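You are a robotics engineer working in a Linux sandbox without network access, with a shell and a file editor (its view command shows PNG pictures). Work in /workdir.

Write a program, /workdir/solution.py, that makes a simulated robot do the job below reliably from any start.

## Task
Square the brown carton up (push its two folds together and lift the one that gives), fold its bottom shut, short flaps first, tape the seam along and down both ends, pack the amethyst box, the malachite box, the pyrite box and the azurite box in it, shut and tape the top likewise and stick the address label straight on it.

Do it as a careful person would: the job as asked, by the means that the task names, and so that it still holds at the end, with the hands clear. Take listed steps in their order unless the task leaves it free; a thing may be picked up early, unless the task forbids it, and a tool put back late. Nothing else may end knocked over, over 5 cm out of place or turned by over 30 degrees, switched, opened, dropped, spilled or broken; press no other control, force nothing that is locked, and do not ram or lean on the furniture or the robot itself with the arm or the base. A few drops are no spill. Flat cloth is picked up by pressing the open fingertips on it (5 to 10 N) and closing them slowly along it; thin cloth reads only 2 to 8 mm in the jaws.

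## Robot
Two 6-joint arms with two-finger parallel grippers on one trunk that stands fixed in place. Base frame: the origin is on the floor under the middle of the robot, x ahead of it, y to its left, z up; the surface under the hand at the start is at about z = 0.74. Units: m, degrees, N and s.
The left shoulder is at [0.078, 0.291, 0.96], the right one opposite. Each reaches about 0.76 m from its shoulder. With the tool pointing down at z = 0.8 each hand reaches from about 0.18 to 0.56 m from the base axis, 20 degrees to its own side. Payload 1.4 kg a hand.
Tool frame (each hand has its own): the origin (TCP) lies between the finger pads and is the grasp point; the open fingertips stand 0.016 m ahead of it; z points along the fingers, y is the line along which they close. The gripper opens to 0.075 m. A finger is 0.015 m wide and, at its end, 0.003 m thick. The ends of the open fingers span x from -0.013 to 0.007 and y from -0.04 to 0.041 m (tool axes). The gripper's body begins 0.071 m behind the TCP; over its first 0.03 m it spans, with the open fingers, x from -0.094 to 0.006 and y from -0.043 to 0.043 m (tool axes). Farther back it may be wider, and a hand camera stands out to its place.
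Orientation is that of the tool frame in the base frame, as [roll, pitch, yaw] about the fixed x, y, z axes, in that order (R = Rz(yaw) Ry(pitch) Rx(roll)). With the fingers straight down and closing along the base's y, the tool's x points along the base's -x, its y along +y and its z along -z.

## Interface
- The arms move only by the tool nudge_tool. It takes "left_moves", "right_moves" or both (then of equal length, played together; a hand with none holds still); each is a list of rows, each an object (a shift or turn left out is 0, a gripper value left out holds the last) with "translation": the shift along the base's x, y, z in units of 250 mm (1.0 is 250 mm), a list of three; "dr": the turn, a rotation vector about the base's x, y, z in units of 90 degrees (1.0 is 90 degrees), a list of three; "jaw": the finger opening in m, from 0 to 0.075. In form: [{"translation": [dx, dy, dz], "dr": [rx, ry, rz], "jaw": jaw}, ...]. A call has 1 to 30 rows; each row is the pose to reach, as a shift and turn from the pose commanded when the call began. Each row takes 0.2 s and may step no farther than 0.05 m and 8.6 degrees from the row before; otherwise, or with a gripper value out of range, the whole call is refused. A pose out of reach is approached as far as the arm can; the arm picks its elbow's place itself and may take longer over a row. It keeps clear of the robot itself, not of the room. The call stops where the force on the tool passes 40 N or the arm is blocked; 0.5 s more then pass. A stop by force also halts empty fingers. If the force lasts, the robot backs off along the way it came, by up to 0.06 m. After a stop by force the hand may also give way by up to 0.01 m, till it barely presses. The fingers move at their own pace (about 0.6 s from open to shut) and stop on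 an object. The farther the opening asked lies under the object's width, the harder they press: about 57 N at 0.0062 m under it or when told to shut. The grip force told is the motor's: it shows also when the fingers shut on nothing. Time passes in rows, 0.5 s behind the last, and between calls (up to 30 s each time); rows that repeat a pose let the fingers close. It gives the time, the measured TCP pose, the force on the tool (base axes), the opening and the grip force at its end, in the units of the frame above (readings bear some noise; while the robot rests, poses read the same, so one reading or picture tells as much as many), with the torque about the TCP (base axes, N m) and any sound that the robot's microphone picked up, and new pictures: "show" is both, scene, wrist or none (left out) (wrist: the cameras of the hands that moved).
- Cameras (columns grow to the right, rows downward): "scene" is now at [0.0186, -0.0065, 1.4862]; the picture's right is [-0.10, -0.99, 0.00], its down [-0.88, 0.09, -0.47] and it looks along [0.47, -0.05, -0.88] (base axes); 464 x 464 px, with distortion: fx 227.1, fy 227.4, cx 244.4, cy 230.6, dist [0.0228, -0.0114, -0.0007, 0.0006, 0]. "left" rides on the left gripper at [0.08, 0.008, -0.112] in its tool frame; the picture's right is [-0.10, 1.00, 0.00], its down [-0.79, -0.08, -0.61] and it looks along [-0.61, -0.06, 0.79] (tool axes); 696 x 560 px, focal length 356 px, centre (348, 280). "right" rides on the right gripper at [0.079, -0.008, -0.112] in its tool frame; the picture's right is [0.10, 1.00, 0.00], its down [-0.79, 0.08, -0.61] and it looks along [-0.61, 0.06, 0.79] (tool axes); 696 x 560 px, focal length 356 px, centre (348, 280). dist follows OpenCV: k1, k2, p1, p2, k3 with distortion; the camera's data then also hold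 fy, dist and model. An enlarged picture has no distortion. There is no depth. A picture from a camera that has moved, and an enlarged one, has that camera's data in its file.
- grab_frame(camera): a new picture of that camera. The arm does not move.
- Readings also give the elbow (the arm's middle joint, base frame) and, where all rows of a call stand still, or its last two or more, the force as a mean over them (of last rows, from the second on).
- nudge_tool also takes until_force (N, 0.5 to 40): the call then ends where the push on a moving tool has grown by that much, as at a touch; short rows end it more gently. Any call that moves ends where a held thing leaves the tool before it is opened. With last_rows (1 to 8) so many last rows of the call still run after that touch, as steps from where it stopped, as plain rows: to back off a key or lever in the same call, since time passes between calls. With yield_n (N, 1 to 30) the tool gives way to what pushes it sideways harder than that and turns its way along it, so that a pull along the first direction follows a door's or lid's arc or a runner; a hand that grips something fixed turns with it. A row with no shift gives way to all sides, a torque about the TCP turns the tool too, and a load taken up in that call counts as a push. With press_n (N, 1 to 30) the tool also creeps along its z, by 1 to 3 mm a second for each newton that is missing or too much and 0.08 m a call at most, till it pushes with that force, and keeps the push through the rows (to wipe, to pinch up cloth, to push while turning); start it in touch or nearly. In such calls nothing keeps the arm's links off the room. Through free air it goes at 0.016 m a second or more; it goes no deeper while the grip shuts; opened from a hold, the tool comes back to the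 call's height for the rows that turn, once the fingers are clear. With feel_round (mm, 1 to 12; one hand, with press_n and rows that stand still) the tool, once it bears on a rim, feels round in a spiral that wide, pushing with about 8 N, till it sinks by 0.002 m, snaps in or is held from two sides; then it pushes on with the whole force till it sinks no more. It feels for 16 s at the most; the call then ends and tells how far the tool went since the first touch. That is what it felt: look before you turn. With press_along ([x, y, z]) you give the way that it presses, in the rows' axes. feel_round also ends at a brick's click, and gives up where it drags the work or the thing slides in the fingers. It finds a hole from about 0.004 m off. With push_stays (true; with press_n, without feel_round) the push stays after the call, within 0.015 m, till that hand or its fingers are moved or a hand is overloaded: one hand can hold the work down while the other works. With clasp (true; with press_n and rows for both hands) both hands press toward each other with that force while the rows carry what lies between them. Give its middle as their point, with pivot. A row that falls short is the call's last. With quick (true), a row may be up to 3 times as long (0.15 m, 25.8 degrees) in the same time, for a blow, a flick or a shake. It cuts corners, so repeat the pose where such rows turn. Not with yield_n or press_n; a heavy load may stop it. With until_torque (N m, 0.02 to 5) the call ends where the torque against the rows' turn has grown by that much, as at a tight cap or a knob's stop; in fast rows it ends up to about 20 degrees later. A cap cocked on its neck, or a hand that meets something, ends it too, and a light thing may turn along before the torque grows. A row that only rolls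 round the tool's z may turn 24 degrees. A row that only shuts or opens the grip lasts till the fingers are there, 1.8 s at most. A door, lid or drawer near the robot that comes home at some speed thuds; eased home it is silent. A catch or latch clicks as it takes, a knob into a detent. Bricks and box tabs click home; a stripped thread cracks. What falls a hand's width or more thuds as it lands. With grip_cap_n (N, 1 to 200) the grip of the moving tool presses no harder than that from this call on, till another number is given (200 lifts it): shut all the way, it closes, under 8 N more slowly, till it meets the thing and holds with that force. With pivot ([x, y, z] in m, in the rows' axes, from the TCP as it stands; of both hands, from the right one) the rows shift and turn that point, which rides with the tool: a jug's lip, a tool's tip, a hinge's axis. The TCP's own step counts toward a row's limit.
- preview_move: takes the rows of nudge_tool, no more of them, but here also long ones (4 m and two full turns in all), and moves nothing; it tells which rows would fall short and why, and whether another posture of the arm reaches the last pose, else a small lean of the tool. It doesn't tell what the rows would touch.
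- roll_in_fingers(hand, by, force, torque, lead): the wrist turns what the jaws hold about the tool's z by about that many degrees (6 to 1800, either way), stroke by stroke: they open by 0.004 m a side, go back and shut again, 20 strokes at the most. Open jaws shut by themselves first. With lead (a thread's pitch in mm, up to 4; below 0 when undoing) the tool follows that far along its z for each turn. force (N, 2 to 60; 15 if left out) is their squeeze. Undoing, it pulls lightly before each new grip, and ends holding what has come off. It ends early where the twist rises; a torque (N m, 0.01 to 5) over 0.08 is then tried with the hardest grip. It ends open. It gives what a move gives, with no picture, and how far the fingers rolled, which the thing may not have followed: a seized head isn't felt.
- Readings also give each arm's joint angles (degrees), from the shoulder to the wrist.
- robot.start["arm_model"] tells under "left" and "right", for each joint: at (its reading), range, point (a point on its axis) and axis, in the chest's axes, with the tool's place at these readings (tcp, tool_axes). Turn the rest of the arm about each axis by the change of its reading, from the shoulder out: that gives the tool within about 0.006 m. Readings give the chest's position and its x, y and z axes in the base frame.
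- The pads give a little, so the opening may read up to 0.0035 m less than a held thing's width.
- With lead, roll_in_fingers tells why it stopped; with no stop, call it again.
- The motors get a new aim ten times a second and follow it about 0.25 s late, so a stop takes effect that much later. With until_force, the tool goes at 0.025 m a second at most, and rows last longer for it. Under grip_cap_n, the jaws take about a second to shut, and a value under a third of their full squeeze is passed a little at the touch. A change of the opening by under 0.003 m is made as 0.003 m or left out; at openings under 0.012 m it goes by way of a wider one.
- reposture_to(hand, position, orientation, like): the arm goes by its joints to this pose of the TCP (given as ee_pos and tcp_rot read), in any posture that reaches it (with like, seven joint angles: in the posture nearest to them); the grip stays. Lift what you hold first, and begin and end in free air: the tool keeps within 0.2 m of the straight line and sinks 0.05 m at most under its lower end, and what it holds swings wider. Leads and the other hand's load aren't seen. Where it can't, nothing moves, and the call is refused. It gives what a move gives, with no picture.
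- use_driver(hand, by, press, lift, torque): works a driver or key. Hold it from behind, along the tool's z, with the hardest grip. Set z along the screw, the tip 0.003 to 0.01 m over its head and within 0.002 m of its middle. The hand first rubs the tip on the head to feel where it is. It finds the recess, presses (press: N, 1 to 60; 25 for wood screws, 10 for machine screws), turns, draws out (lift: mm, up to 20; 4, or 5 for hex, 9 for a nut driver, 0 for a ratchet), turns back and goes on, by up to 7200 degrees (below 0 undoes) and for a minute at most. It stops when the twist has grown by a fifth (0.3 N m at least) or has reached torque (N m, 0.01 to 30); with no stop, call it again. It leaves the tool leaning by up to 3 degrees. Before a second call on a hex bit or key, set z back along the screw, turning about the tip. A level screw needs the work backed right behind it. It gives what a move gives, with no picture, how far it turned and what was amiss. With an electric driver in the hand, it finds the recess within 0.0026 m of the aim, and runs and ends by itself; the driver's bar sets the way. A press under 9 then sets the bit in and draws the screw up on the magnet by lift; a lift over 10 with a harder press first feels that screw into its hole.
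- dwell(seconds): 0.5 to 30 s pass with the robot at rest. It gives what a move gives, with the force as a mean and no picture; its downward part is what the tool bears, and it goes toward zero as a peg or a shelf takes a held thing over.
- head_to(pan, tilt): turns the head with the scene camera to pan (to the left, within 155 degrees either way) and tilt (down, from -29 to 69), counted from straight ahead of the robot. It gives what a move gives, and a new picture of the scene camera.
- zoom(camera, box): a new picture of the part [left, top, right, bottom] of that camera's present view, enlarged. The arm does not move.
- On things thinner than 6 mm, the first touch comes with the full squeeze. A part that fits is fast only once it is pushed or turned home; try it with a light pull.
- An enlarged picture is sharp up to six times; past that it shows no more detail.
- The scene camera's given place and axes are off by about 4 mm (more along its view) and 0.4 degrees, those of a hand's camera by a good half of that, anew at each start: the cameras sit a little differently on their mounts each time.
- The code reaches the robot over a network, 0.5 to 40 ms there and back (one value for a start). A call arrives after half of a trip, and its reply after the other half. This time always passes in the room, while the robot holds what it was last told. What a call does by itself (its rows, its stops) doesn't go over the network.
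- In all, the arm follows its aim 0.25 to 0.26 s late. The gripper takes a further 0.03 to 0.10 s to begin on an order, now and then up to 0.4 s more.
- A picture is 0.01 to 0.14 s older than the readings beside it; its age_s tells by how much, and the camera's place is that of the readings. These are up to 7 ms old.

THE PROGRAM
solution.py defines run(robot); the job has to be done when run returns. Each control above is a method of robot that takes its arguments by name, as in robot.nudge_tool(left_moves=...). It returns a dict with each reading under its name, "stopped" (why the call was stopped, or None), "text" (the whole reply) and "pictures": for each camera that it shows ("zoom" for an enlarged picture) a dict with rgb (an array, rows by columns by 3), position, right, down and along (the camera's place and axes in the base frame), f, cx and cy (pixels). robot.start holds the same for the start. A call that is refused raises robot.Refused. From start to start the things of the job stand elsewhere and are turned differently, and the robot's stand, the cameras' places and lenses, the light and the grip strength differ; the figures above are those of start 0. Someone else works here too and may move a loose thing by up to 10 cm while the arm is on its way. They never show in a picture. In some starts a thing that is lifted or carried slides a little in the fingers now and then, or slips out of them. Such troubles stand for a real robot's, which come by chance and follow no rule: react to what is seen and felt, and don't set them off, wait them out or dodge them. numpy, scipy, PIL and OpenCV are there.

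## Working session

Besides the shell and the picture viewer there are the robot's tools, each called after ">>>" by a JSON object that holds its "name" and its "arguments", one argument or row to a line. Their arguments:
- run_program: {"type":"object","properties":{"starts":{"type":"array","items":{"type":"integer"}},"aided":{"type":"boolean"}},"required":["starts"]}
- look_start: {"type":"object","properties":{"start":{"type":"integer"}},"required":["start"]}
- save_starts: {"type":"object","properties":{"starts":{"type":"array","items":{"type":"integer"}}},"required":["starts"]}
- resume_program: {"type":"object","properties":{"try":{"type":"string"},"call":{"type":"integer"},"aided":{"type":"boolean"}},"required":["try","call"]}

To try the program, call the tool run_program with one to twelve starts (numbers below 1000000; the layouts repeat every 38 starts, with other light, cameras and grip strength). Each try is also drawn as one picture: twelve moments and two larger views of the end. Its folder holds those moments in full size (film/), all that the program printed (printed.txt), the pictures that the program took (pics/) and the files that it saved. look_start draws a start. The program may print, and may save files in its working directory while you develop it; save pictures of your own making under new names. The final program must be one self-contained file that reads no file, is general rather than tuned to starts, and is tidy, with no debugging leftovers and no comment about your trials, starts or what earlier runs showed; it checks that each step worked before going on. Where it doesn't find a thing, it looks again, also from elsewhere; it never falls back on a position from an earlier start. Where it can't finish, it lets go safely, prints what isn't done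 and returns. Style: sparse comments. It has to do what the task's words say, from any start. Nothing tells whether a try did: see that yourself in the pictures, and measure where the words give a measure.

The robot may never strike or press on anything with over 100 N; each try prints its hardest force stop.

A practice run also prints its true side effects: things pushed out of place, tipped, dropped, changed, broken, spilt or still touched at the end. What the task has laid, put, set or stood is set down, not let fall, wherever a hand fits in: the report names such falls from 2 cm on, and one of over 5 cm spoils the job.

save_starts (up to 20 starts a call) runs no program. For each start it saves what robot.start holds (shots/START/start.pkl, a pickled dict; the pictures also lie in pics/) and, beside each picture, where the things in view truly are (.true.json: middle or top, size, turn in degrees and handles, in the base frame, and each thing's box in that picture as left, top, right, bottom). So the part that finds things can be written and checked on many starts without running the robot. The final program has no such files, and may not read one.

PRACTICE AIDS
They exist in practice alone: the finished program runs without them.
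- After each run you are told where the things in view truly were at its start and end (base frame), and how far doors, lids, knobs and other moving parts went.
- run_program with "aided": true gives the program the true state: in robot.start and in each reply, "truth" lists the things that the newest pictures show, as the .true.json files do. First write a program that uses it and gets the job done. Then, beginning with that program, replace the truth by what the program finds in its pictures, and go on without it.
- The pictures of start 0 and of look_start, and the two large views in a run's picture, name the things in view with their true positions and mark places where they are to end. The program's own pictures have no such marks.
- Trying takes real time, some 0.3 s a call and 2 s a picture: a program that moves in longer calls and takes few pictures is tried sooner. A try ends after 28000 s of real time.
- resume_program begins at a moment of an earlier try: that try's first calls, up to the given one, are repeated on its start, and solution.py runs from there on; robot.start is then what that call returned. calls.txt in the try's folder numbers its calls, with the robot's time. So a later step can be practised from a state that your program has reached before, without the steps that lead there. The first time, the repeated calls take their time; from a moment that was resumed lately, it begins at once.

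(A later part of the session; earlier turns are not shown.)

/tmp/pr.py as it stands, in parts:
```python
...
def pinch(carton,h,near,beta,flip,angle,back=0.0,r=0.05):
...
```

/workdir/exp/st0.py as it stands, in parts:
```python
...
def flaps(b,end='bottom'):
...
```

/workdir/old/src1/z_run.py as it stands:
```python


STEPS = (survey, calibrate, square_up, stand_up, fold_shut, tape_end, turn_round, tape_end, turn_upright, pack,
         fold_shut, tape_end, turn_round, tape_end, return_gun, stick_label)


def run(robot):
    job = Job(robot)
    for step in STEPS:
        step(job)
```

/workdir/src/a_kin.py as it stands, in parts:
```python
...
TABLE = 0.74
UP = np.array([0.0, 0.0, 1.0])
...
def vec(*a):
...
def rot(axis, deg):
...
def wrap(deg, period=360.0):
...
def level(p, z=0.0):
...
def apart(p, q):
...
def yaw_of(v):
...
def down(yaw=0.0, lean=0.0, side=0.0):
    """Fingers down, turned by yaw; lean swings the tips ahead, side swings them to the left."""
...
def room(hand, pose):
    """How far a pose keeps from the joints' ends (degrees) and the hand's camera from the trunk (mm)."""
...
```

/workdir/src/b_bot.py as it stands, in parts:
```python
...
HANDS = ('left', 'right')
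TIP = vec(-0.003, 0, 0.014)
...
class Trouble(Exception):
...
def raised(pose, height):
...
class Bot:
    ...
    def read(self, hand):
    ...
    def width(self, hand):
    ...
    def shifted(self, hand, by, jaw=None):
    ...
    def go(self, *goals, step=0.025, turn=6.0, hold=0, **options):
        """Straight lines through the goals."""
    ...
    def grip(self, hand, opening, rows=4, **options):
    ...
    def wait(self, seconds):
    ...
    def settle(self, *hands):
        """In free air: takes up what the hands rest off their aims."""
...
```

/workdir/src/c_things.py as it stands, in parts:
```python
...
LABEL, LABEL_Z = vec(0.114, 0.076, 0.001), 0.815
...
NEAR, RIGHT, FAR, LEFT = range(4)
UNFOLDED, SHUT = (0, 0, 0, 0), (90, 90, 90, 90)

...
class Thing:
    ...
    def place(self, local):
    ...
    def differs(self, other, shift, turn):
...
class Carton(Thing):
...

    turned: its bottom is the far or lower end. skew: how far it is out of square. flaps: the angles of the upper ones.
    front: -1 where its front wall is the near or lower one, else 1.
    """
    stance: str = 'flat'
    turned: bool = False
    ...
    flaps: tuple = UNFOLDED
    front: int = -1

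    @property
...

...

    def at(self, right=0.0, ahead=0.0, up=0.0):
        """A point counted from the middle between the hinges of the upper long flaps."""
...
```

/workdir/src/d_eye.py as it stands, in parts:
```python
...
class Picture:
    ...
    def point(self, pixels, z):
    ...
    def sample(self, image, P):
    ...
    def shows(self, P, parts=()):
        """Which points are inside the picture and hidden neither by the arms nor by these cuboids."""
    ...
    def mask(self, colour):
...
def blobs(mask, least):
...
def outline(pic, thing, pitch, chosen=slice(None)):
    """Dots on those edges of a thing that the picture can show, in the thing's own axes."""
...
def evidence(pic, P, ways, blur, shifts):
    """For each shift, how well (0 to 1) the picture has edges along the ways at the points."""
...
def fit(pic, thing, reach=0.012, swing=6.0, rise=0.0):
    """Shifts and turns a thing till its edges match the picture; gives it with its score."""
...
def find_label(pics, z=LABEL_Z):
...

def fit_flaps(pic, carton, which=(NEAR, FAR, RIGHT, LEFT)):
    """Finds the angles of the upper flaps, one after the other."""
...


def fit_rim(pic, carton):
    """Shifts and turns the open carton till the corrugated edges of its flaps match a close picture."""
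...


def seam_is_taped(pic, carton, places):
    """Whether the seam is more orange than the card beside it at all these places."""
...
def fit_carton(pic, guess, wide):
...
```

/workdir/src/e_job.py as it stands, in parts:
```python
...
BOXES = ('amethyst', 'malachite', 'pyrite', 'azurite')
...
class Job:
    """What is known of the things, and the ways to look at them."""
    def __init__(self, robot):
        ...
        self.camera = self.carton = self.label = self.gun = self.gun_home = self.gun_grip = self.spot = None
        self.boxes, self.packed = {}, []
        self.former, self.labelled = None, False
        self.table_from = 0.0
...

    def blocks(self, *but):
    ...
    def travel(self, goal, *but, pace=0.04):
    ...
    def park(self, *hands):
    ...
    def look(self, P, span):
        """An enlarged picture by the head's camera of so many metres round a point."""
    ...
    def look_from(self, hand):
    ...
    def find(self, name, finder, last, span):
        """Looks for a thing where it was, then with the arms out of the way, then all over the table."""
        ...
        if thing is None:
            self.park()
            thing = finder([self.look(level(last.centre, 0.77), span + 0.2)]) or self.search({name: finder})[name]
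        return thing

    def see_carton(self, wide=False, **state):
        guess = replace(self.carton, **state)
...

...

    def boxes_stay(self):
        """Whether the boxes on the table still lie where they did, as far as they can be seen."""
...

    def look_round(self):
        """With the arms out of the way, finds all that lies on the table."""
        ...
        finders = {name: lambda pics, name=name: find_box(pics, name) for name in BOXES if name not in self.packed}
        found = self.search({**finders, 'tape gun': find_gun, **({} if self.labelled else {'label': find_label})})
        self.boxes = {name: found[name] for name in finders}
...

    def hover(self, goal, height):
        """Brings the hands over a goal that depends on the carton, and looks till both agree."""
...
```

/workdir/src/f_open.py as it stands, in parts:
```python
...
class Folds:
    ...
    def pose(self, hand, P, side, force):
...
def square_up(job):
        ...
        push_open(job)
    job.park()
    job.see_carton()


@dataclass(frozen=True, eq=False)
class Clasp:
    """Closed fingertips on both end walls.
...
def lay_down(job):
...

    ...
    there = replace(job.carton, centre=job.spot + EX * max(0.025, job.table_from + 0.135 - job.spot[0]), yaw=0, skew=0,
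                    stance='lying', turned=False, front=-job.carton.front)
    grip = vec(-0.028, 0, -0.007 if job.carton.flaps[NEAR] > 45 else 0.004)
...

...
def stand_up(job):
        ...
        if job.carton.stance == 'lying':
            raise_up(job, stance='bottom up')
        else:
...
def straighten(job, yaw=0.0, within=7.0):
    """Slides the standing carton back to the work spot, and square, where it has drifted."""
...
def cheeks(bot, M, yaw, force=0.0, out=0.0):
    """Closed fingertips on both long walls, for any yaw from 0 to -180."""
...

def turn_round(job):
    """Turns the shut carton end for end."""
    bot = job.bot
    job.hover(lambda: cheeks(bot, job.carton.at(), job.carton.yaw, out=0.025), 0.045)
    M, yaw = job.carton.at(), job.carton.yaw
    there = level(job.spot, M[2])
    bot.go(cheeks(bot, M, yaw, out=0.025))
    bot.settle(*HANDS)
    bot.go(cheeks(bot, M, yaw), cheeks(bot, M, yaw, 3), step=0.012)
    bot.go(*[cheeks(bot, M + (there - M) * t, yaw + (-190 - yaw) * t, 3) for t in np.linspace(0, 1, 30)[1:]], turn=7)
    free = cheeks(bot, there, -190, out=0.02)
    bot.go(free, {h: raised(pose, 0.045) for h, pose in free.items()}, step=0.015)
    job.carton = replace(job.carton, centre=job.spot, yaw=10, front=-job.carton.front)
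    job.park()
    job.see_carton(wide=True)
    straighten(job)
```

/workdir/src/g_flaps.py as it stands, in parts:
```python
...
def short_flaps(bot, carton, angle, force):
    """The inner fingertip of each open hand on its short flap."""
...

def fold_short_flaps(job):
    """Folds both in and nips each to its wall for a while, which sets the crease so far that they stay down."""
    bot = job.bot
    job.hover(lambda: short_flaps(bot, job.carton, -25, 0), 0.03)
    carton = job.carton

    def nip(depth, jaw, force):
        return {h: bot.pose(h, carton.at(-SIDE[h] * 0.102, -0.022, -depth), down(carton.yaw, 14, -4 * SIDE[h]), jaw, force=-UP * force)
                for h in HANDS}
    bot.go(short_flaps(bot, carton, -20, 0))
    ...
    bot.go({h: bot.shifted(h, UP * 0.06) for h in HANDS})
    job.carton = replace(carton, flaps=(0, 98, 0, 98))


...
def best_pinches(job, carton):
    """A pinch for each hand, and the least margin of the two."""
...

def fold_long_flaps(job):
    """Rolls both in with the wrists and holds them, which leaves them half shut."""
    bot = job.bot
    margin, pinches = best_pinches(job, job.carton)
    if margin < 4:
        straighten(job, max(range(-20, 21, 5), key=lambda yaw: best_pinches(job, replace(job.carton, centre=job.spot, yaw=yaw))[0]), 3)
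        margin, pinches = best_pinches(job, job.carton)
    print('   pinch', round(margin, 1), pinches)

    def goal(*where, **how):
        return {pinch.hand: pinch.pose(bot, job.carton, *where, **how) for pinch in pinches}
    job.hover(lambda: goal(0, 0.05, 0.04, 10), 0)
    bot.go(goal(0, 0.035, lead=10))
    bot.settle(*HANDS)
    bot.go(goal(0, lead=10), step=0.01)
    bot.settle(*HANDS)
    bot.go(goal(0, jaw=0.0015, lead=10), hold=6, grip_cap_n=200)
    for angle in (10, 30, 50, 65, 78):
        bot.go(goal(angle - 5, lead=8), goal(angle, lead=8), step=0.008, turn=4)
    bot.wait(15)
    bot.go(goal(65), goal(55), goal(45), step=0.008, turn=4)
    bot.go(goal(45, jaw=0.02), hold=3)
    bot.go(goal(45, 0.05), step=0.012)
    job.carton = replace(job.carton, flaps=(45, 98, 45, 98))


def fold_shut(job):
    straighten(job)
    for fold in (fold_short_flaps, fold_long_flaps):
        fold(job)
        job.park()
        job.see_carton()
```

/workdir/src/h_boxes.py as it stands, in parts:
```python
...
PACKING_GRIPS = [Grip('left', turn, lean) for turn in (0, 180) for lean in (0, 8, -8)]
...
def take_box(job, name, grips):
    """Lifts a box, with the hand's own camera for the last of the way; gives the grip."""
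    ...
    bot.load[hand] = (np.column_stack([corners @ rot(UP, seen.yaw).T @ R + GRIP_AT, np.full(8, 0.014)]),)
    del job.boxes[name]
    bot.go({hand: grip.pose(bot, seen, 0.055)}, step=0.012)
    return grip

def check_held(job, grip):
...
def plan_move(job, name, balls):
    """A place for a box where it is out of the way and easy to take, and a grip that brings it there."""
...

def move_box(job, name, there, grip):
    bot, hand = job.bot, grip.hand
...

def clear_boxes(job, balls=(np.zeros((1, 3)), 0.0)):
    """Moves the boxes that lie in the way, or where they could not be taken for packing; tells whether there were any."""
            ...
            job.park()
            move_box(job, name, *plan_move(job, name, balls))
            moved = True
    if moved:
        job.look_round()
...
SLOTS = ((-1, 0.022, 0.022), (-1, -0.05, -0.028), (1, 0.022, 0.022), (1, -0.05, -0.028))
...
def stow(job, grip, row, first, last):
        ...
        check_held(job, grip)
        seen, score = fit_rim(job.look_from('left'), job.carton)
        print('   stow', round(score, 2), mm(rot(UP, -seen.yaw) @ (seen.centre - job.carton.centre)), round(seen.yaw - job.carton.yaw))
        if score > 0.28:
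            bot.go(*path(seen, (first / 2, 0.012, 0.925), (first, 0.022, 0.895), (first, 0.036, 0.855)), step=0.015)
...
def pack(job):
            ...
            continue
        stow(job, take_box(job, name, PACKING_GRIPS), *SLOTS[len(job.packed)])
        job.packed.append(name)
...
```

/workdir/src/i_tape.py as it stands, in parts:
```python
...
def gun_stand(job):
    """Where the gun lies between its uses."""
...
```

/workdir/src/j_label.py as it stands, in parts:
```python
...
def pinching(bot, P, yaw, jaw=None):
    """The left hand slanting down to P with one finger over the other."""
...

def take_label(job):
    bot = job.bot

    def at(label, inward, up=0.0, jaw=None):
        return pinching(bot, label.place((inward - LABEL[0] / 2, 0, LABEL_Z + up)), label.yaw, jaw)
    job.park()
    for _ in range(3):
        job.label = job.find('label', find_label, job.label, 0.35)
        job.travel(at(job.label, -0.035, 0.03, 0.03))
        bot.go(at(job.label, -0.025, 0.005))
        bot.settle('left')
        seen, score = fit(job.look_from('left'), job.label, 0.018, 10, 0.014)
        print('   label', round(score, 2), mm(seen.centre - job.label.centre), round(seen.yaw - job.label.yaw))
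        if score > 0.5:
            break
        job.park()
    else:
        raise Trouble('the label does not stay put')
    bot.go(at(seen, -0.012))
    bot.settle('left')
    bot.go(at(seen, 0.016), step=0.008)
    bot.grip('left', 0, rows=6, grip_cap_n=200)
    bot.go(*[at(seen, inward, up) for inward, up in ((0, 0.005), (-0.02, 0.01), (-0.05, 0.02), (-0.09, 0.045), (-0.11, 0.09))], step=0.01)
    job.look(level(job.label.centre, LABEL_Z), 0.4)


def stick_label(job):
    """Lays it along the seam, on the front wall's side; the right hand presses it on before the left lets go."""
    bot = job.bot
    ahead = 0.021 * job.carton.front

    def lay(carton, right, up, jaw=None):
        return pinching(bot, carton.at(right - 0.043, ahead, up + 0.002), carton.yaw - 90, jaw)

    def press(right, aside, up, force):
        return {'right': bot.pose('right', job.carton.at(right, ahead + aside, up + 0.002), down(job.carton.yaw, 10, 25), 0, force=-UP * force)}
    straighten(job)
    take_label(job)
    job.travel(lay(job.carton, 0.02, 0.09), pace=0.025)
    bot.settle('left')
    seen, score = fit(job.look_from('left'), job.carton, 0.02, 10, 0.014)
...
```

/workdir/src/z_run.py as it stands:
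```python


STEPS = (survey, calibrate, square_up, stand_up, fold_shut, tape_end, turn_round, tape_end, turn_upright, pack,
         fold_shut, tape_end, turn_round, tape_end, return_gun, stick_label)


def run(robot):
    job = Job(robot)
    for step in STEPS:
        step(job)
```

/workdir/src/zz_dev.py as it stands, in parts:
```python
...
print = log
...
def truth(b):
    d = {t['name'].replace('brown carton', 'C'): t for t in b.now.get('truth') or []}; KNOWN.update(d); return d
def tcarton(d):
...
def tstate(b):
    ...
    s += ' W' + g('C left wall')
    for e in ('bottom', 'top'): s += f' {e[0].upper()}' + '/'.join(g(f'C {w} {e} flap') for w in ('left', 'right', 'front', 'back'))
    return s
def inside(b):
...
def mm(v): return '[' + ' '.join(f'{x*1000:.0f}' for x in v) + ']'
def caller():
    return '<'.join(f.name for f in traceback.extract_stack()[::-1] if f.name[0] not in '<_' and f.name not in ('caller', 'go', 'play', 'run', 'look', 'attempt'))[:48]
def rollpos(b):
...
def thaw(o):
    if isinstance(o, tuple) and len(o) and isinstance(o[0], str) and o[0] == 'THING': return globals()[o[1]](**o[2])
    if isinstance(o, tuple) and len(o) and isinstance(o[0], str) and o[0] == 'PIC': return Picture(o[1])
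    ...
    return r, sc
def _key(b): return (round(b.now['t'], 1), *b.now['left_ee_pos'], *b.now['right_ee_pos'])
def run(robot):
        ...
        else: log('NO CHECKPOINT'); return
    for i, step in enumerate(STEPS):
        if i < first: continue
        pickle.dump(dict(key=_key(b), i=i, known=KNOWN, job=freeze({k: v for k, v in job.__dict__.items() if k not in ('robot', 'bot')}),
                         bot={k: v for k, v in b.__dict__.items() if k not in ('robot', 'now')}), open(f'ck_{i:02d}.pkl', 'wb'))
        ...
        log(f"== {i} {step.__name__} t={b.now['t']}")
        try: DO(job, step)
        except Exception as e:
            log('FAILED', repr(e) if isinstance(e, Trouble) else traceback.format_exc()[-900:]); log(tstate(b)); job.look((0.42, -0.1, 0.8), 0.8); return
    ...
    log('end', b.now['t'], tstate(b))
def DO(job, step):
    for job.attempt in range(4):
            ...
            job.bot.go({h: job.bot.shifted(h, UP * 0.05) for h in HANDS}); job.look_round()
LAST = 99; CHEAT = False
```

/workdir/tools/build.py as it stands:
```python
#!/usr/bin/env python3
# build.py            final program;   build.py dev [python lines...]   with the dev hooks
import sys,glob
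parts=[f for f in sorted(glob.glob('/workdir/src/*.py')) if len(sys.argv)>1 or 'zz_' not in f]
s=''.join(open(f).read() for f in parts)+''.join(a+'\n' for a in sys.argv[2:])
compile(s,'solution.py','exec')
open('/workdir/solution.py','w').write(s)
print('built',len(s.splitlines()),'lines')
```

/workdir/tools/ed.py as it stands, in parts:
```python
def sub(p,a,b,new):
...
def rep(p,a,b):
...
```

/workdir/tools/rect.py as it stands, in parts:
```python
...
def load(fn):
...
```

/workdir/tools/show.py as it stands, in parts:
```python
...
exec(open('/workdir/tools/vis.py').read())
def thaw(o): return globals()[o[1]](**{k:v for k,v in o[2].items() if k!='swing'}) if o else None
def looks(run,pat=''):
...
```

View /workdir/runs/091_start4/film.png

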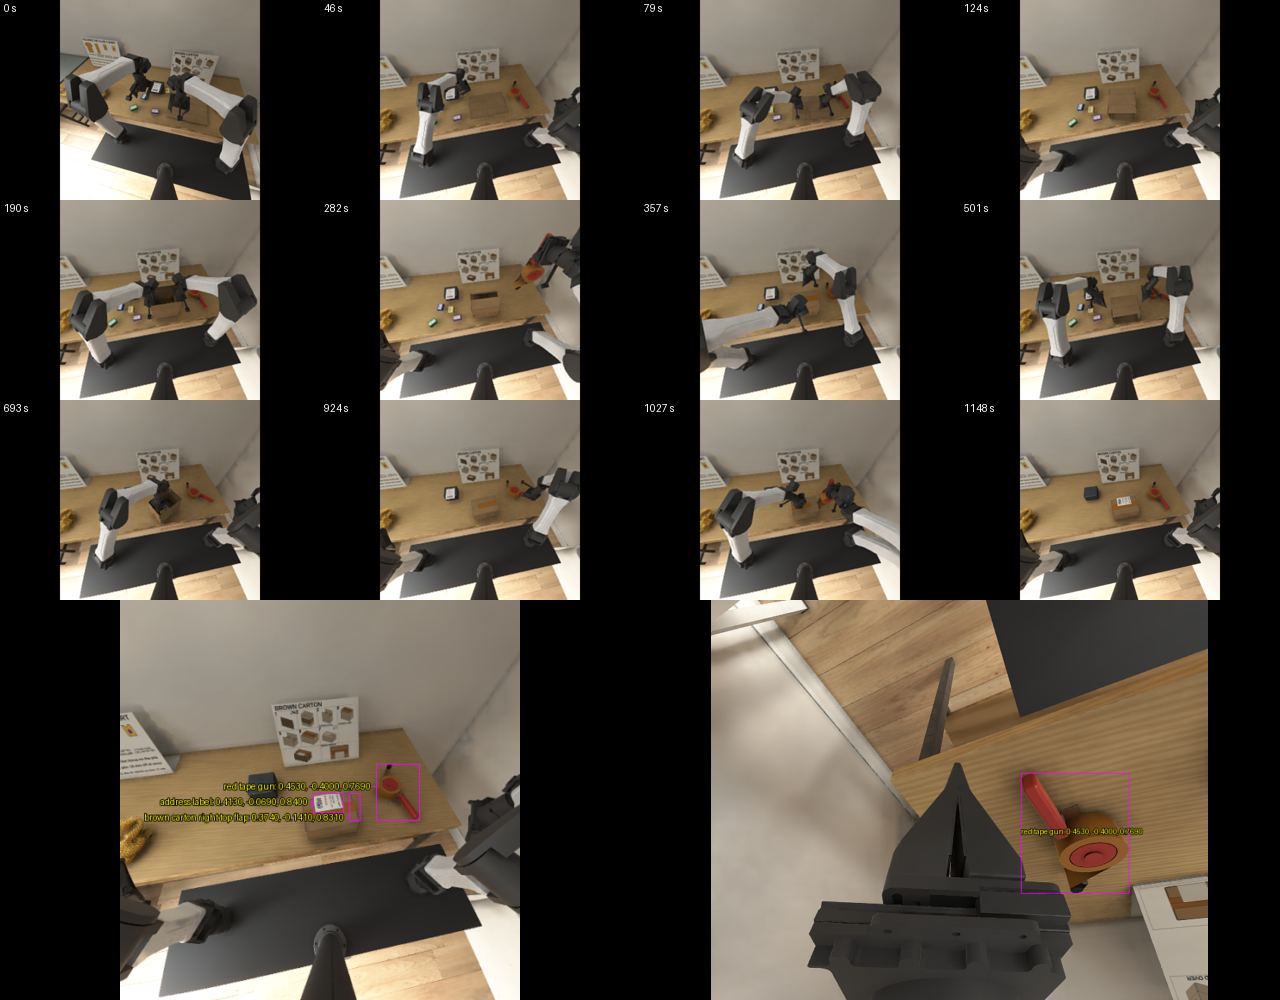

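```bash
cd /workdir && python3 - <<'E'
import sys; sys.argv=sys.argv[:1]
exec(open('tools/show.py').read())
ls=looks('091_start4','label')
print([(d['kind'],d['who'][:20]) for d in ls])
sheet([cv2.resize(draw(d['pic'],[]),(464,464)) for d in ls[-6:]],3,420)
E
```

```text
[('scene', 'find<take_label<stic'), ('left', 'take_label<stick_lab'), ('scene', 'take_label<stick_lab'), ('left', 'stick_label<DO'), ('scene', 'stick_label<DO'), ('scene', 'see_carton<stick_lab')]
```

View /tmp/m.png

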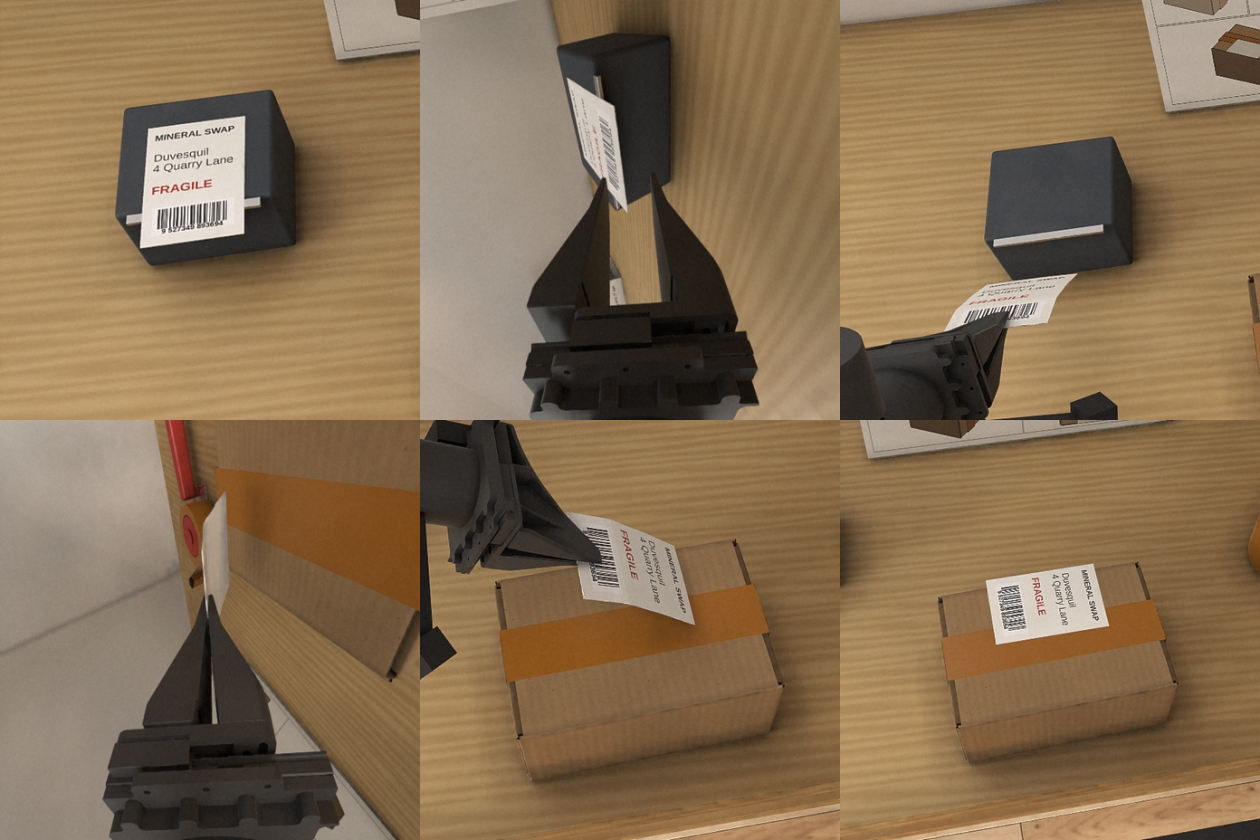

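```bash
cd /workdir && python3 - <<'E'
import sys; sys.argv=sys.argv[:1]
exec(open('tools/show.py').read())
import os
def tr(d):
    t={k['name'].replace('brown carton','C'):k for k in d['now']['truth']}; e='bottom' if d['things']['carton'].stance=='bottom up' else 'top'
    return [round(t[f'C {w} {e} flap']['now']) if f'C {w} {e} flap' in t else '?' for w in ('front','back','left','right')]
for run in [r for r in sorted(os.listdir('runs')) if r[:3] in ('086','090')]:
    for d in looks(run,'see_carton<fold_shut'):
        c=d['things']['carton']; c,sc=fit_carton(d['pic'],c,False); t0=time.time(); f=fit_flaps(d['pic'],c)
        print(run,c.stance[:2],round(sc,2),c.flaps,'->',[int(a) for a in f.flaps],'truth F/B/L/R',tr(d),round(time.time()-t0,1))
E
```

```text
086_start20 bo 0.48 (0, 98, 0, 98) -> [-2, 104, -2, 76] truth F/B/L/R [0, '?', '?', 99] 0.4
086_start20 bo 0.5 (45, 98, 45, 98) -> [40, 98, 44, 90] truth F/B/L/R [41, '?', '?', 99] 0.4
086_start4 bo 0.45 (0, 98, 0, 98) -> [0, 106, 0, 82] truth F/B/L/R [0, '?', '?', 100] 0.4
086_start4 bo 0.49 (45, 98, 45, 98) -> [42, 84, 80, 4] truth F/B/L/R [43, '?', '?', 100] 0.4
086_start8 bo 0.41 (0, 98, 0, 98) -> [-6, 104, 0, 94] truth F/B/L/R [0, '?', '?', 99] 0.4
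086_start8 bo 0.38 (45, 98, 45, 98) -> [40, 100, 48, 4] truth F/B/L/R ['?', '?', '?', 98] 0.4
090_start20 bo 0.45 (0, 98, 0, 98) -> [-2, 104, -2, 80] truth F/B/L/R [0, '?', '?', 100] 0.4
090_start20 bo 0.52 (45, 98, 45, 98) -> [40, 106, 42, 4] truth F/B/L/R [40, '?', '?', 100] 0.4
090_start20 up 0.49 (0, 98, 0, 98) -> [-2, 104, 0, 90] truth F/B/L/R [0, '?', 100, '?'] 0.4
090_start20 up 0.51 (45, 98, 45, 98) -> [38, 110, 46, 82] truth F/B/L/R [39, '?', 100, '?'] 0.4
090_start25 bo 0.47 (0, 98, 0, 98) -> [-2, 106, 2, 82] truth F/B/L/R [0, '?', '?', 101] 0.4
090_start25 bo 0.47 (45, 98, 45, 98) -> [40, 106, 42, 90] truth F/B/L/R [41, '?', '?', 101] 0.4
090_start4 bo 0.49 (0, 98, 0, 98) -> [-2, 102, -2, 94] truth F/B/L/R [-1, '?', '?', 102] 0.4
090_start4 bo 0.54 (45, 98, 45, 98) -> [44, 84, 82, 6] truth F/B/L/R [44, '?', '?', 102] 0.4
090_start4 up 0.52 (0, 98, 0, 98) -> [0, 100, 2, 84] truth F/B/L/R [1, '?', 101, '?'] 0.4
090_start4 up 0.38 (45, 98, 45, 98) -> [34, 104, 40, 82] truth F/B/L/R [36, '?', 101, '?'] 0.4
090_start8 bo 0.41 (0, 98, 0, 98) -> [-6, 100, 0, 88] truth F/B/L/R ['?', '?', '?', 99] 0.4
090_start8 bo 0.37 (45, 98, 45, 98) -> [40, 96, 50, 92] truth F/B/L/R ['?', '?', '?', 98] 0.4
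```

```bash
cd /workdir && python3 - <<'E'
import sys; sys.argv=sys.argv[:1]
exec(open('tools/show.py').read())
ls=looks('090_start20','left stow')[1::2]+looks('090_start20','see_carton<pack')[2:]
sheet([cv2.resize(draw(d['pic'],[]),(464,400)) for d in ls],3,400)
for d in looks('090_start20','left stow')[1::2]+looks('090_start4','left stow')[1::2]+looks('090_start4','see_carton<pack'):
    c=d['things']['carton']; pic=d['pic']
    P=np.array([c.at(r,a,0.782-c.hinge) for r in np.arange(-0.1,0.101,0.003) for a in np.arange(-0.068,0.069,0.003)]); P=P[pic.shows(P,c.blocks()[:0])]
    print({n[:3]:int(pic.sample(pic.mask(n).astype(np.float32),P).sum()) for n in BOXES},end=' ')
E
```

```text
{'ame': 0, 'mal': 0, 'pyr': 92, 'azu': 0} {'ame': 0, 'mal': 105, 'pyr': 91, 'azu': 0} {'ame': 99, 'mal': 186, 'pyr': 262, 'azu': 0} {'ame': 113, 'mal': 175, 'pyr': 244, 'azu': 95} {'ame': 0, 'mal': 106, 'pyr': 22, 'azu': 0} {'ame': 0, 'mal': 79, 'pyr': 146, 'azu': 0} {'ame': 118, 'mal': 153, 'pyr': 285, 'azu': 0} {'ame': 81, 'mal': 152, 'pyr': 285, 'azu': 82} {'ame': 0, 'mal': 52, 'pyr': 0, 'azu': 0} {'ame': 0, 'mal': 38, 'pyr': 77, 'azu': 0} {'ame': 197, 'mal': 44, 'pyr': 82, 'azu': 0} {'ame': 165, 'mal': 44, 'pyr': 83, 'azu': 177} 
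```

View /tmp/m.png

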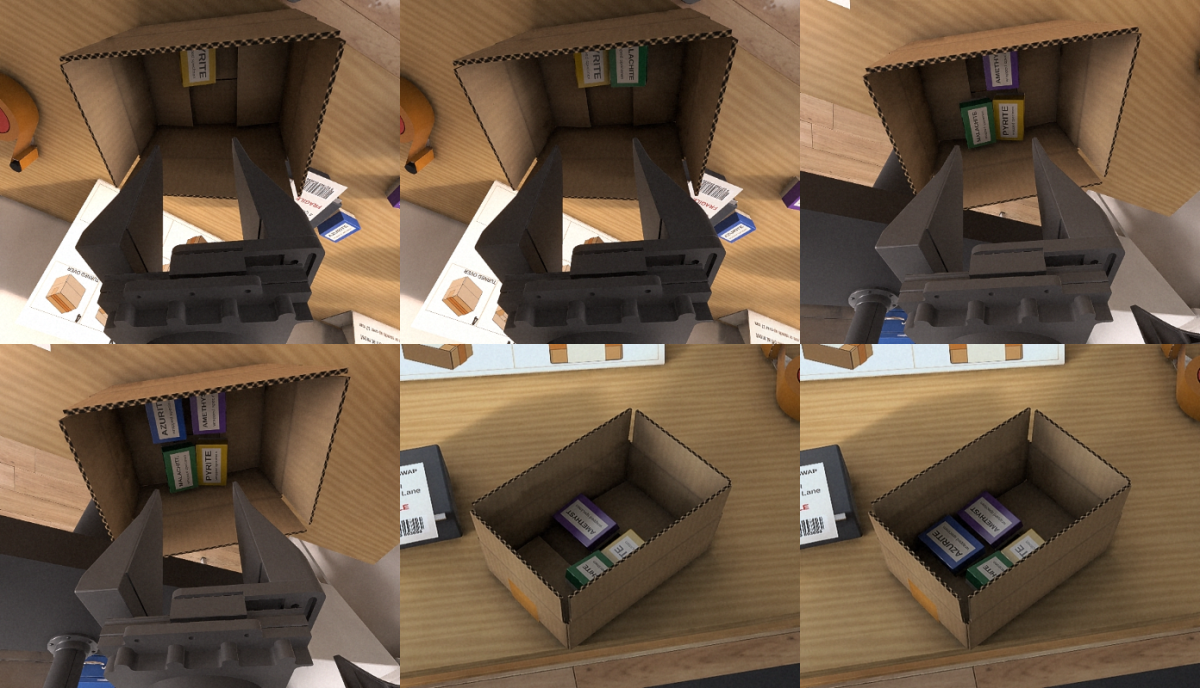

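```bash
cd /workdir && python3 - <<'E'
exec(open('tools/ed.py').read())
rep('c_things',"UNFOLDED, SHUT = (0, 0, 0, 0), (90, 90, 90, 90)","UNFOLDED, TUCKED, AJAR, SHUT = (0, 0, 0, 0), (0, 98, 0, 98), (45, 98, 45, 98), (90, 90, 90, 90)")
sub('d_eye','def fit_flaps(','def fit_rim','''def flap_angle(pic, carton, k):
    """The angle of an upper flap, roughly."""
    def score(angle):
        trial = replace(carton, flaps=carton.flaps[:k] + (angle,) + carton.flaps[k + 1:])
        points, ways = outline(pic, trial, 0.008, slice(3 * k + 1, 3 * k + 2))
        if len(points) < 5:
            return 0
        match = evidence(pic, trial.place(points), ways @ rot(UP, trial.yaw).T, 0.001, np.zeros((1, 3)))[0]
        return (match - 0.2) * np.sqrt(len(points))
    return max(np.arange(-12, 93 if k in (NEAR, FAR) else 118, 2.0), key=score)


def lies_inside(pic, carton, name):
    """Whether the box's colour shows over the floor of the open carton."""
    grid = np.stack(np.meshgrid(np.arange(-0.068, 0.069, 0.003), np.arange(-0.1, 0.101, 0.003), TABLE + 0.042), axis=-1)
    floor = replace(carton, centre=level(carton.centre)).place(grid.reshape(-1, 3))
    return pic.sample(pic.mask(name).astype(np.float32), floor[pic.shows(floor)]).sum() > 12


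def held_label_yaw(pic, P, yaw):
    """The yaw of the label that is held at P and should point this way, by its free edge."""
    paper = cv2.morphologyEx(pic.mask('white').astype(np.uint8), cv2.MORPH_OPEN, np.ones((3, 3), np.uint8))
    for blob in sorted(blobs(paper, 100), key=cv2.contourArea, reverse=True):
        x, y, _ = ((pic.point(blob, P[2] - 0.045) - P) @ rot(UP, yaw)).T
        a, b = np.argmax(x + y), np.argmax(x - y)
        if abs(y[a] - y[b] - LABEL[1]) < 0.015 and abs(x[a] + x[b] - 0.17) < 0.07 and abs(y[a] + y[b]) < 0.09:
            return yaw + np.degrees(np.arctan2(x[b] - x[a], y[a] - y[b]))
    return None


''')
sub('e_job','    def see_carton(','    def boxes_stay','''    def see_carton(self, *others, **state):
        """Finds the carton as it should be, or else as one of the other guesses; gives the picture."""
        guesses = [replace(self.carton, **state), *others]
        pic = self.look(level(self.carton.centre, 0.85), 0.42)
        carton, score = max((fit_carton(pic, guess, False) for guess in guesses), key=lambda t: t[1])
        if score < 0.43:
            wide = self.look(level(self.carton.centre, 0.85), 0.56)
            other, better = max((fit_carton(wide, guess, True) for guess in guesses), key=lambda t: t[1])
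            if better > score + 0.03 * (not carton.differs(other, 0.01, 5)):
                pic, carton, score = wide, other, better
        if score < 0.33:
            raise Trouble('the carton is not as expected')
        self.carton, self.former = carton, None
        return pic

    def expect(self, carton):
        self.former, self.carton = self.carton, carton

    def recognise(self):
        """Finds the carton after a step that may have gone only part of the way."""
        guesses = [self.former] * (self.former is not None)
        if self.carton.flaps[NEAR] > 0:
            guesses += [replace(self.carton, flaps=flaps) for flaps in (AJAR, (60, 98, 60, 98), SHUT)]
        self.see_carton(*guesses)

''')
rep('e_job',"self.former, self.labelled = None, False","self.former, self.label_state = None, 'on its feeder'")
rep('e_job',"**({} if self.labelled else {'label': find_label})})","**({'label': find_label} if self.label_state == 'on its feeder' else {})})")
rep('e_job','''        self.park()
        finders = {name''','''        self.park()
        if self.carton is not None and self.carton.stance == 'upright' and self.carton.flaps == UNFOLDED:
            pic = self.see_carton()
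            self.packed += [name for name in BOXES if name not in self.packed and lies_inside(pic, self.carton, name)]
        finders = {name''')

sub('g_flaps','def fold_short_flaps','    def nip(','''def fold_short_flaps(job):
    """Folds both in and nips each to its wall for a while, which sets the crease so far that they stay down."""
    bot = job.bot
    straighten(job)
    job.hover(lambda: short_flaps(bot, job.carton, -25, 0), 0.03)
    carton = job.carton
    job.expect(replace(carton, flaps=TUCKED))

''')
rep('g_flaps',"    job.carton = replace(carton, flaps=(0, 98, 0, 98))\n",'''    job.park()
    pic = job.see_carton()
    print('   short', [flap_angle(pic, job.carton, k) for k in (LEFT, RIGHT)])
    if min(flap_angle(pic, job.carton, k) for k in (LEFT, RIGHT)) < 60:
        raise Trouble('a short flap is not down')
''')
sub('g_flaps','def fold_long_flaps',None,'''def fold_long_flaps(job):
    """Rolls them in with the wrists and holds them, which leaves them half shut."""
    bot = job.bot
    margin, pinches = best_pinches(job, job.carton)
    if margin < 4:
        straighten(job, max(range(-20, 21, 5), key=lambda yaw: best_pinches(job, replace(job.carton, centre=job.spot, yaw=yaw))[0]), 3)
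        margin, pinches = best_pinches(job, job.carton)
    print('   pinch', round(margin, 1), [(p.near, p.slant, p.flip) for p in pinches])

    def standing(pic):
        print('   long', [flap_angle(pic, job.carton, k) for k in (NEAR, FAR)])
        return [pinch for pinch in pinches if flap_angle(pic, job.carton, NEAR if pinch.near > 0 else FAR) < 24]

    def goal(*where, **how):
        return {pinch.hand: pinch.pose(bot, job.carton, *where, **how) for pinch in pinches}
    pinches = standing(job.see_carton()) if job.attempt else pinches
    if pinches:
        job.hover(lambda: goal(0, 0.05, 0.04, 10), 0)
        bot.go(goal(0, 0.035, lead=10))
        bot.settle(*goal(0))
        bot.go(goal(0, lead=10), step=0.01)
        bot.settle(*goal(0))
        job.expect(replace(job.carton, flaps=AJAR))
        bot.go(goal(0, jaw=0.0015, lead=10), hold=6, grip_cap_n=200)
        for angle in (10, 30, 50, 65, 78):
            bot.go(goal(angle - 5, lead=8), goal(angle, lead=8), step=0.008, turn=4)
        bot.wait(15)
        bot.go(goal(65), goal(55), goal(45), step=0.008, turn=4)
        bot.go(goal(45, jaw=0.02), hold=3)
        bot.go(goal(45, 0.05), step=0.012)
        job.park()
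    if standing(job.see_carton(flaps=AJAR)):
        raise Trouble('a long flap still stands up')
''')

sub('f_open','def turn_round(job):',None,'''def turn_round(job):
    """Turns the shut carton till its taped end is on the left."""
    bot = job.bot

    def taped_yaw():
        pic = job.see_carton()
        return job.carton.yaw - 180 * (not seam_is_taped(pic, job.carton, (0.07, 0.09)))
    if job.attempt and wrap(taped_yaw() + 90) < -50:
        return straighten(job)
    yaw = wrap(taped_yaw() + 90) - 90 if job.attempt else job.carton.yaw
    job.hover(lambda: cheeks(bot, job.carton.at(), yaw + wrap(job.carton.yaw - yaw, 180), out=0.025), 0.045)
    M, yaw = job.carton.at(), yaw + wrap(job.carton.yaw - yaw, 180)
    there = level(job.spot, M[2])
    bot.go(cheeks(bot, M, yaw, out=0.025))
    bot.settle(*HANDS)
    job.carton = replace(job.carton, yaw=90)
    job.expect(replace(job.carton, centre=job.spot, yaw=2))
    bot.go(cheeks(bot, M, yaw), cheeks(bot, M, yaw, 3), step=0.012)
    bot.go(*[cheeks(bot, M + (there - M) * t, yaw + (-196 - yaw) * t, 3) for t in np.linspace(0, 1, 30)[1:]], turn=7)
    free = cheeks(bot, there, -196, out=0.02)
    bot.go(free, {h: raised(pose, 0.045) for h, pose in free.items()}, step=0.015)
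    job.park()
    job.recognise()
    if abs(wrap(taped_yaw() + 180)) > 40:
        raise Trouble('the carton did not turn round')
    straighten(job)
''')
rep('f_open',"stance='lying', turned=False, front=-job.carton.front)","stance='lying', turned=False)")
rep('c_things',"    front: -1 where its front wall is the near or lower one, else 1.\n","")
rep('c_things',"    front: int = -1\n","")

rep('h_boxes',"    job.look_from('left')\n    print('   in', inside(bot))\n","    return job.look_from('left'), seen\n")
sub('h_boxes',"        stow(job, take_box(job, name, PACKING_GRIPS)",None,'''        close = stow(job, take_box(job, name, PACKING_GRIPS), *SLOTS[len(job.packed)])
        print('   in', inside(job.bot))
        job.park()
        if not (lies_inside(job.see_carton(), job.carton, name) or lies_inside(*close, name)):
            raise Trouble(f'the {name} box is not in the carton')
        job.packed.append(name)
''')
rep('h_boxes',"    del job.boxes[name]\n","    del job.boxes[name]\n    job.held_box = seen, grip\n")
sub('h_boxes','def move_box(','def clear_boxes','''def put_box(job, there, grip):
    bot, hand = job.bot, grip.hand
    job.travel({hand: grip.pose(bot, there, 0.055)}, pace=0.025)
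    check_held(job, grip)
    bot.go({hand: grip.pose(bot, there, 0.012)}, {hand: grip.pose(bot, there, 0, force=-UP * 3)}, step=0.008)
    bot.load[hand] = ()
    bot.grip(hand, min(grip.span + 0.02, 0.075))
    bot.go({hand: grip.pose(bot, there, 0.06)}, step=0.015)


''')
rep('h_boxes',"            move_box(job, name, *plan_move(job, name, balls))\n            moved = True\n",
"            there, grip = plan_move(job, name, balls)\n            put_box(job, there, take_box(job, name, [grip]))\n            job.boxes[name], moved = there, True\n")
rep('e_job',"self.boxes, self.packed = {}, []","self.boxes, self.packed, self.held_box = {}, [], None")

sub('j_label','def take_label',None,'''def take_label(job):
    bot = job.bot

    def at(label, inward, up=0.0, jaw=None):
        return pinching(bot, label.place((inward - LABEL[0] / 2, 0, LABEL_Z + up)), label.yaw, jaw)
    job.park()
    for _ in range(3):
        job.label = job.find('label', find_label, job.label, 0.35)
        job.travel(at(job.label, -0.035, 0.03, 0.03))
        bot.go(at(job.label, -0.025, 0.005))
        bot.settle('left')
        seen, score = fit(job.look_from('left'), job.label, 0.018, 10, 0.014)
        print('   label', round(score, 2), mm(seen.centre - job.label.centre), round(seen.yaw - job.label.yaw))
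        if score > 0.5:
            break
        job.park()
    else:
        raise Trouble('the label does not stay put')
    bot.go(at(seen, -0.012))
    bot.settle('left')
    bot.go(at(seen, 0.016), step=0.008)
    bot.grip('left', 0, rows=6, grip_cap_n=200)
    job.label_state = 'held'
    bot.go(*[at(seen, inward, up) for inward, up in ((0, 0.005), (-0.02, 0.01), (-0.05, 0.02), (-0.09, 0.045), (-0.11, 0.09))], step=0.01)


def lay_label(job):
    """Lays it along the seam; the right hand presses it on before the left lets go."""
    bot, twist = job.bot, 0.0

    def lay(right, up, jaw=None):
        return pinching(bot, job.carton.at(right - 0.043, 0, up + 0.002), job.carton.yaw - 90 - twist, jaw)
    job.travel(lay(0.02, 0.09), pace=0.025)
    bot.settle('left')
    job.see_carton()
    job.travel(lay(0.02, 0.085))
    bot.settle('left')
    yaw = held_label_yaw(job.look(job.carton.at(0, 0, 0.05), 0.3), bot.point('left'), job.carton.yaw - 90)
    if yaw is None:
        job.label_state = 'on its feeder'
        raise Trouble('the label is not in the fingers')
    twist = yaw - job.carton.yaw + 90
    print('   twist', round(twist, 1))
    bot.go(*[lay(right, up) for right, up in ((0.022, 0.07), (0.012, 0.05), (0.004, 0.03), (0, 0.012), (0, 0.006))], step=0.008)
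    job.label_state = 'laid'
    press_label(job, 0.035)
    bot.go(lay(0, 0.008, 0.01), hold=3)
    bot.go(lay(-0.04, 0.012), step=0.006)
    bot.go(lay(-0.08, 0.06))


def press_label(job, right):
    def tip(up, force=0.0):
        return {'right': job.bot.pose('right', job.carton.at(right, 0, up + 0.002), down(job.carton.yaw, 10, 25), 0, force=-UP * force)}
    job.bot.go({'right': job.bot.shifted('right', UP * 0.05)})
    job.travel(tip(0.035))
    job.bot.go(tip(0.004), tip(0, 5), step=0.012)


def stick_label(job):
    if job.label_state == 'on its feeder':
        straighten(job)
        take_label(job)
    if job.label_state == 'held':
        lay_label(job)
    job.park('left')
    for right in (0, -0.04):
        press_label(job, right)
    job.bot.go({'right': job.bot.shifted('right', UP * 0.07)})
    job.park()
    label = find_label([job.see_carton()], job.carton.hinge + 0.003)
    print('   stuck', label and (mm(label.centre - job.carton.centre), round(label.yaw - job.carton.yaw)))
    if label is None or apart(label.centre, job.carton.centre) > 0.04 or abs(wrap(label.yaw - job.carton.yaw + 90, 180)) > 10:
        raise Trouble('the label is not straight on the carton')
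''')
open('src/z_run.py','w').write('''

# --------------------------------------------------------------------- run

def try_to(action, *arguments):
    try:
        action(*arguments)
    except Trouble as trouble:
        print(trouble)


def draw_back(job, hand):
    """Takes the push off a hand and brings it clear of the work; it keeps a load."""
    bot = job.bot
    has_gun = hand == 'right' and job.gun_grip is not None
    p, R = bot.read(hand)
    p = p + UP * (0.035 if has_gun else 0.005)
    bot.go({hand: (p, R, None)}, step=0.01)
    if not bot.load[hand] and 0.001 < bot.width(hand) < 0.02 and (hand, job.label_state) != ('left', 'held'):
        bot.grip(hand, 0.03)
    for way in (UP * 0.06,) if has_gun else (R[:, 2] * -0.05, UP * 0.04):
        if p[2] < 1.0 and room(hand, (p + way, R)) > 2:
            p = p + way
            bot.go({hand: (p, R, None)}, step=0.012)


def let_go_safely(job):
    """Sets down what the hands still hold, and parks them."""
    bot = job.bot
    for hand in HANDS:
        if bot.width(hand) < 0.012:
            bot.load[hand] = ()
    if not bot.load['right']:
        job.gun_grip = None
    for hand in HANDS:
        try_to(draw_back, job, hand)
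    for hand in HANDS:
        if hand == 'right' and job.gun_grip is not None:
            try_to(put_gun, job, gun_stand(job))
        elif bot.load[hand]:
            try_to(put_box, job, *job.held_box)
    try_to(job.park)


def recover(job):
    let_go_safely(job)
    if job.spot is not None:
        if job.carton.stance != 'flat' or job.former is not None:
            job.recognise()
        job.look_round()


SHUTTING = (('fold the short flaps', fold_short_flaps), ('fold the long flaps', fold_long_flaps), ('tape one end', tape_end),
            ('turn the carton round', turn_round), ('tape the other end', tape_end))
STEPS = (('find the things', survey), ('find the fingertips', calibrate), ('square the carton up', square_up),
         ('stand it bottom up', stand_up), *((f'{what} (bottom)', step) for what, step in SHUTTING),
         ('turn it upright', turn_upright), ('pack the boxes', pack), *((f'{what} (top)', step) for what, step in SHUTTING),
         ('stick the label on', stick_label), ('put the tape gun back', return_gun))


def carry_out(job, what, step):
    for job.attempt in range(5):
        try:
            if job.attempt:
                recover(job)
            step(job)
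            return True
        except Trouble as trouble:
            print(f'{what}: {trouble}')
    return False


def run(robot):
    job = Job(robot)
    for done, (what, step) in enumerate(STEPS):
        if not carry_out(job, what, step):
            let_go_safely(job)
            if job.gun is not None and job.gun_home is not None and step is not return_gun:
                try_to(return_gun, job)
                let_go_safely(job)
            print('Not done: ' + '; '.join(what for what, _ in STEPS[done:]))
            return
    print('All done.')
''')
s=open('src/zz_dev.py').read()
s=s.replace("for i, step in enumerate(STEPS):","for i, (what, step) in enumerate(STEPS):")
s=s.replace("        try: DO(job, step)\n","        try:\n            if not carry_out(job, '  TROUBLE', step): let_go_safely(job); raise Trouble('gave up')\n")
s=s[:s.index('def DO(job')]+"LAST = 99; CHEAT = False\n"
s=s.replace("return globals()[o[1]](**o[2])","return globals()[o[1]](**{k: v for k, v in o[2].items() if k != 'front'})")
s=s.replace("if k not in ('robot', 'bot')}","if k not in ('robot', 'bot', 'held_box')}")
s=s.replace("'caller', 'go', 'play', 'run', 'look', 'attempt'","'caller', 'go', 'play', 'run', 'look', 'attempt', 'carry_out'")
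open('src/zz_dev.py','w').write(s)
E
python3 tools/build.py dev; python3 - <<'E'
import sys; sys.argv=sys.argv[:1]
exec(open('/workdir/tools/show.py').read().replace("k!='swing'","k not in('swing','front')"))
d=[d for d in looks('091_start4','scene stick_label')][0]; c=d['things']['carton']; n=d['now']
R=Rotation.from_euler('xyz',n['left_tcp_rot'],degrees=True).as_matrix(); P=vec(*n['left_ee_pos'])+R@TIP-d['offset']['left']
print(held_label_yaw(d['pic'],P,c.yaw-90),c.yaw-90,yaw_of(R[:,2]))
for run in ('090_start4','090_start20','090_start8'):
  for d in looks(run,'see_carton<hover<fold_short')[:2]+looks(run,'recognise<raise_up'):
    c=fit_carton(d['pic'],d['things']['carton'],False)[0]; print(c.stance[:2],[int(flap_angle(d['pic'],replace(c,flaps=TUCKED),k)) for k in (LEFT,RIGHT)],[int(flap_angle(d['pic'],replace(c,flaps=AJAR),k)) for k in (NEAR,FAR)],end=' ')
E
sed -i "s/k!='swing'/k not in('swing','front')/" tools/show.py
```

```text
built 2140 lines
-87.96415891570302 -88.1875435080695 -88.34272950815512
bo [0, 0] [0, 0] up [0, 0] [0, 0] bo [-2, 0] [0, 2] up [0, 0] [-2, 0] bo [-2, 0] [-2, -4] up [-2, 0] [-2, -2] bo [-2, 0] [-2, -2] up [2, 0] [0, 0] bo [6, 0] [-6, 2] bo [6, 0] [-6, 4] 
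```

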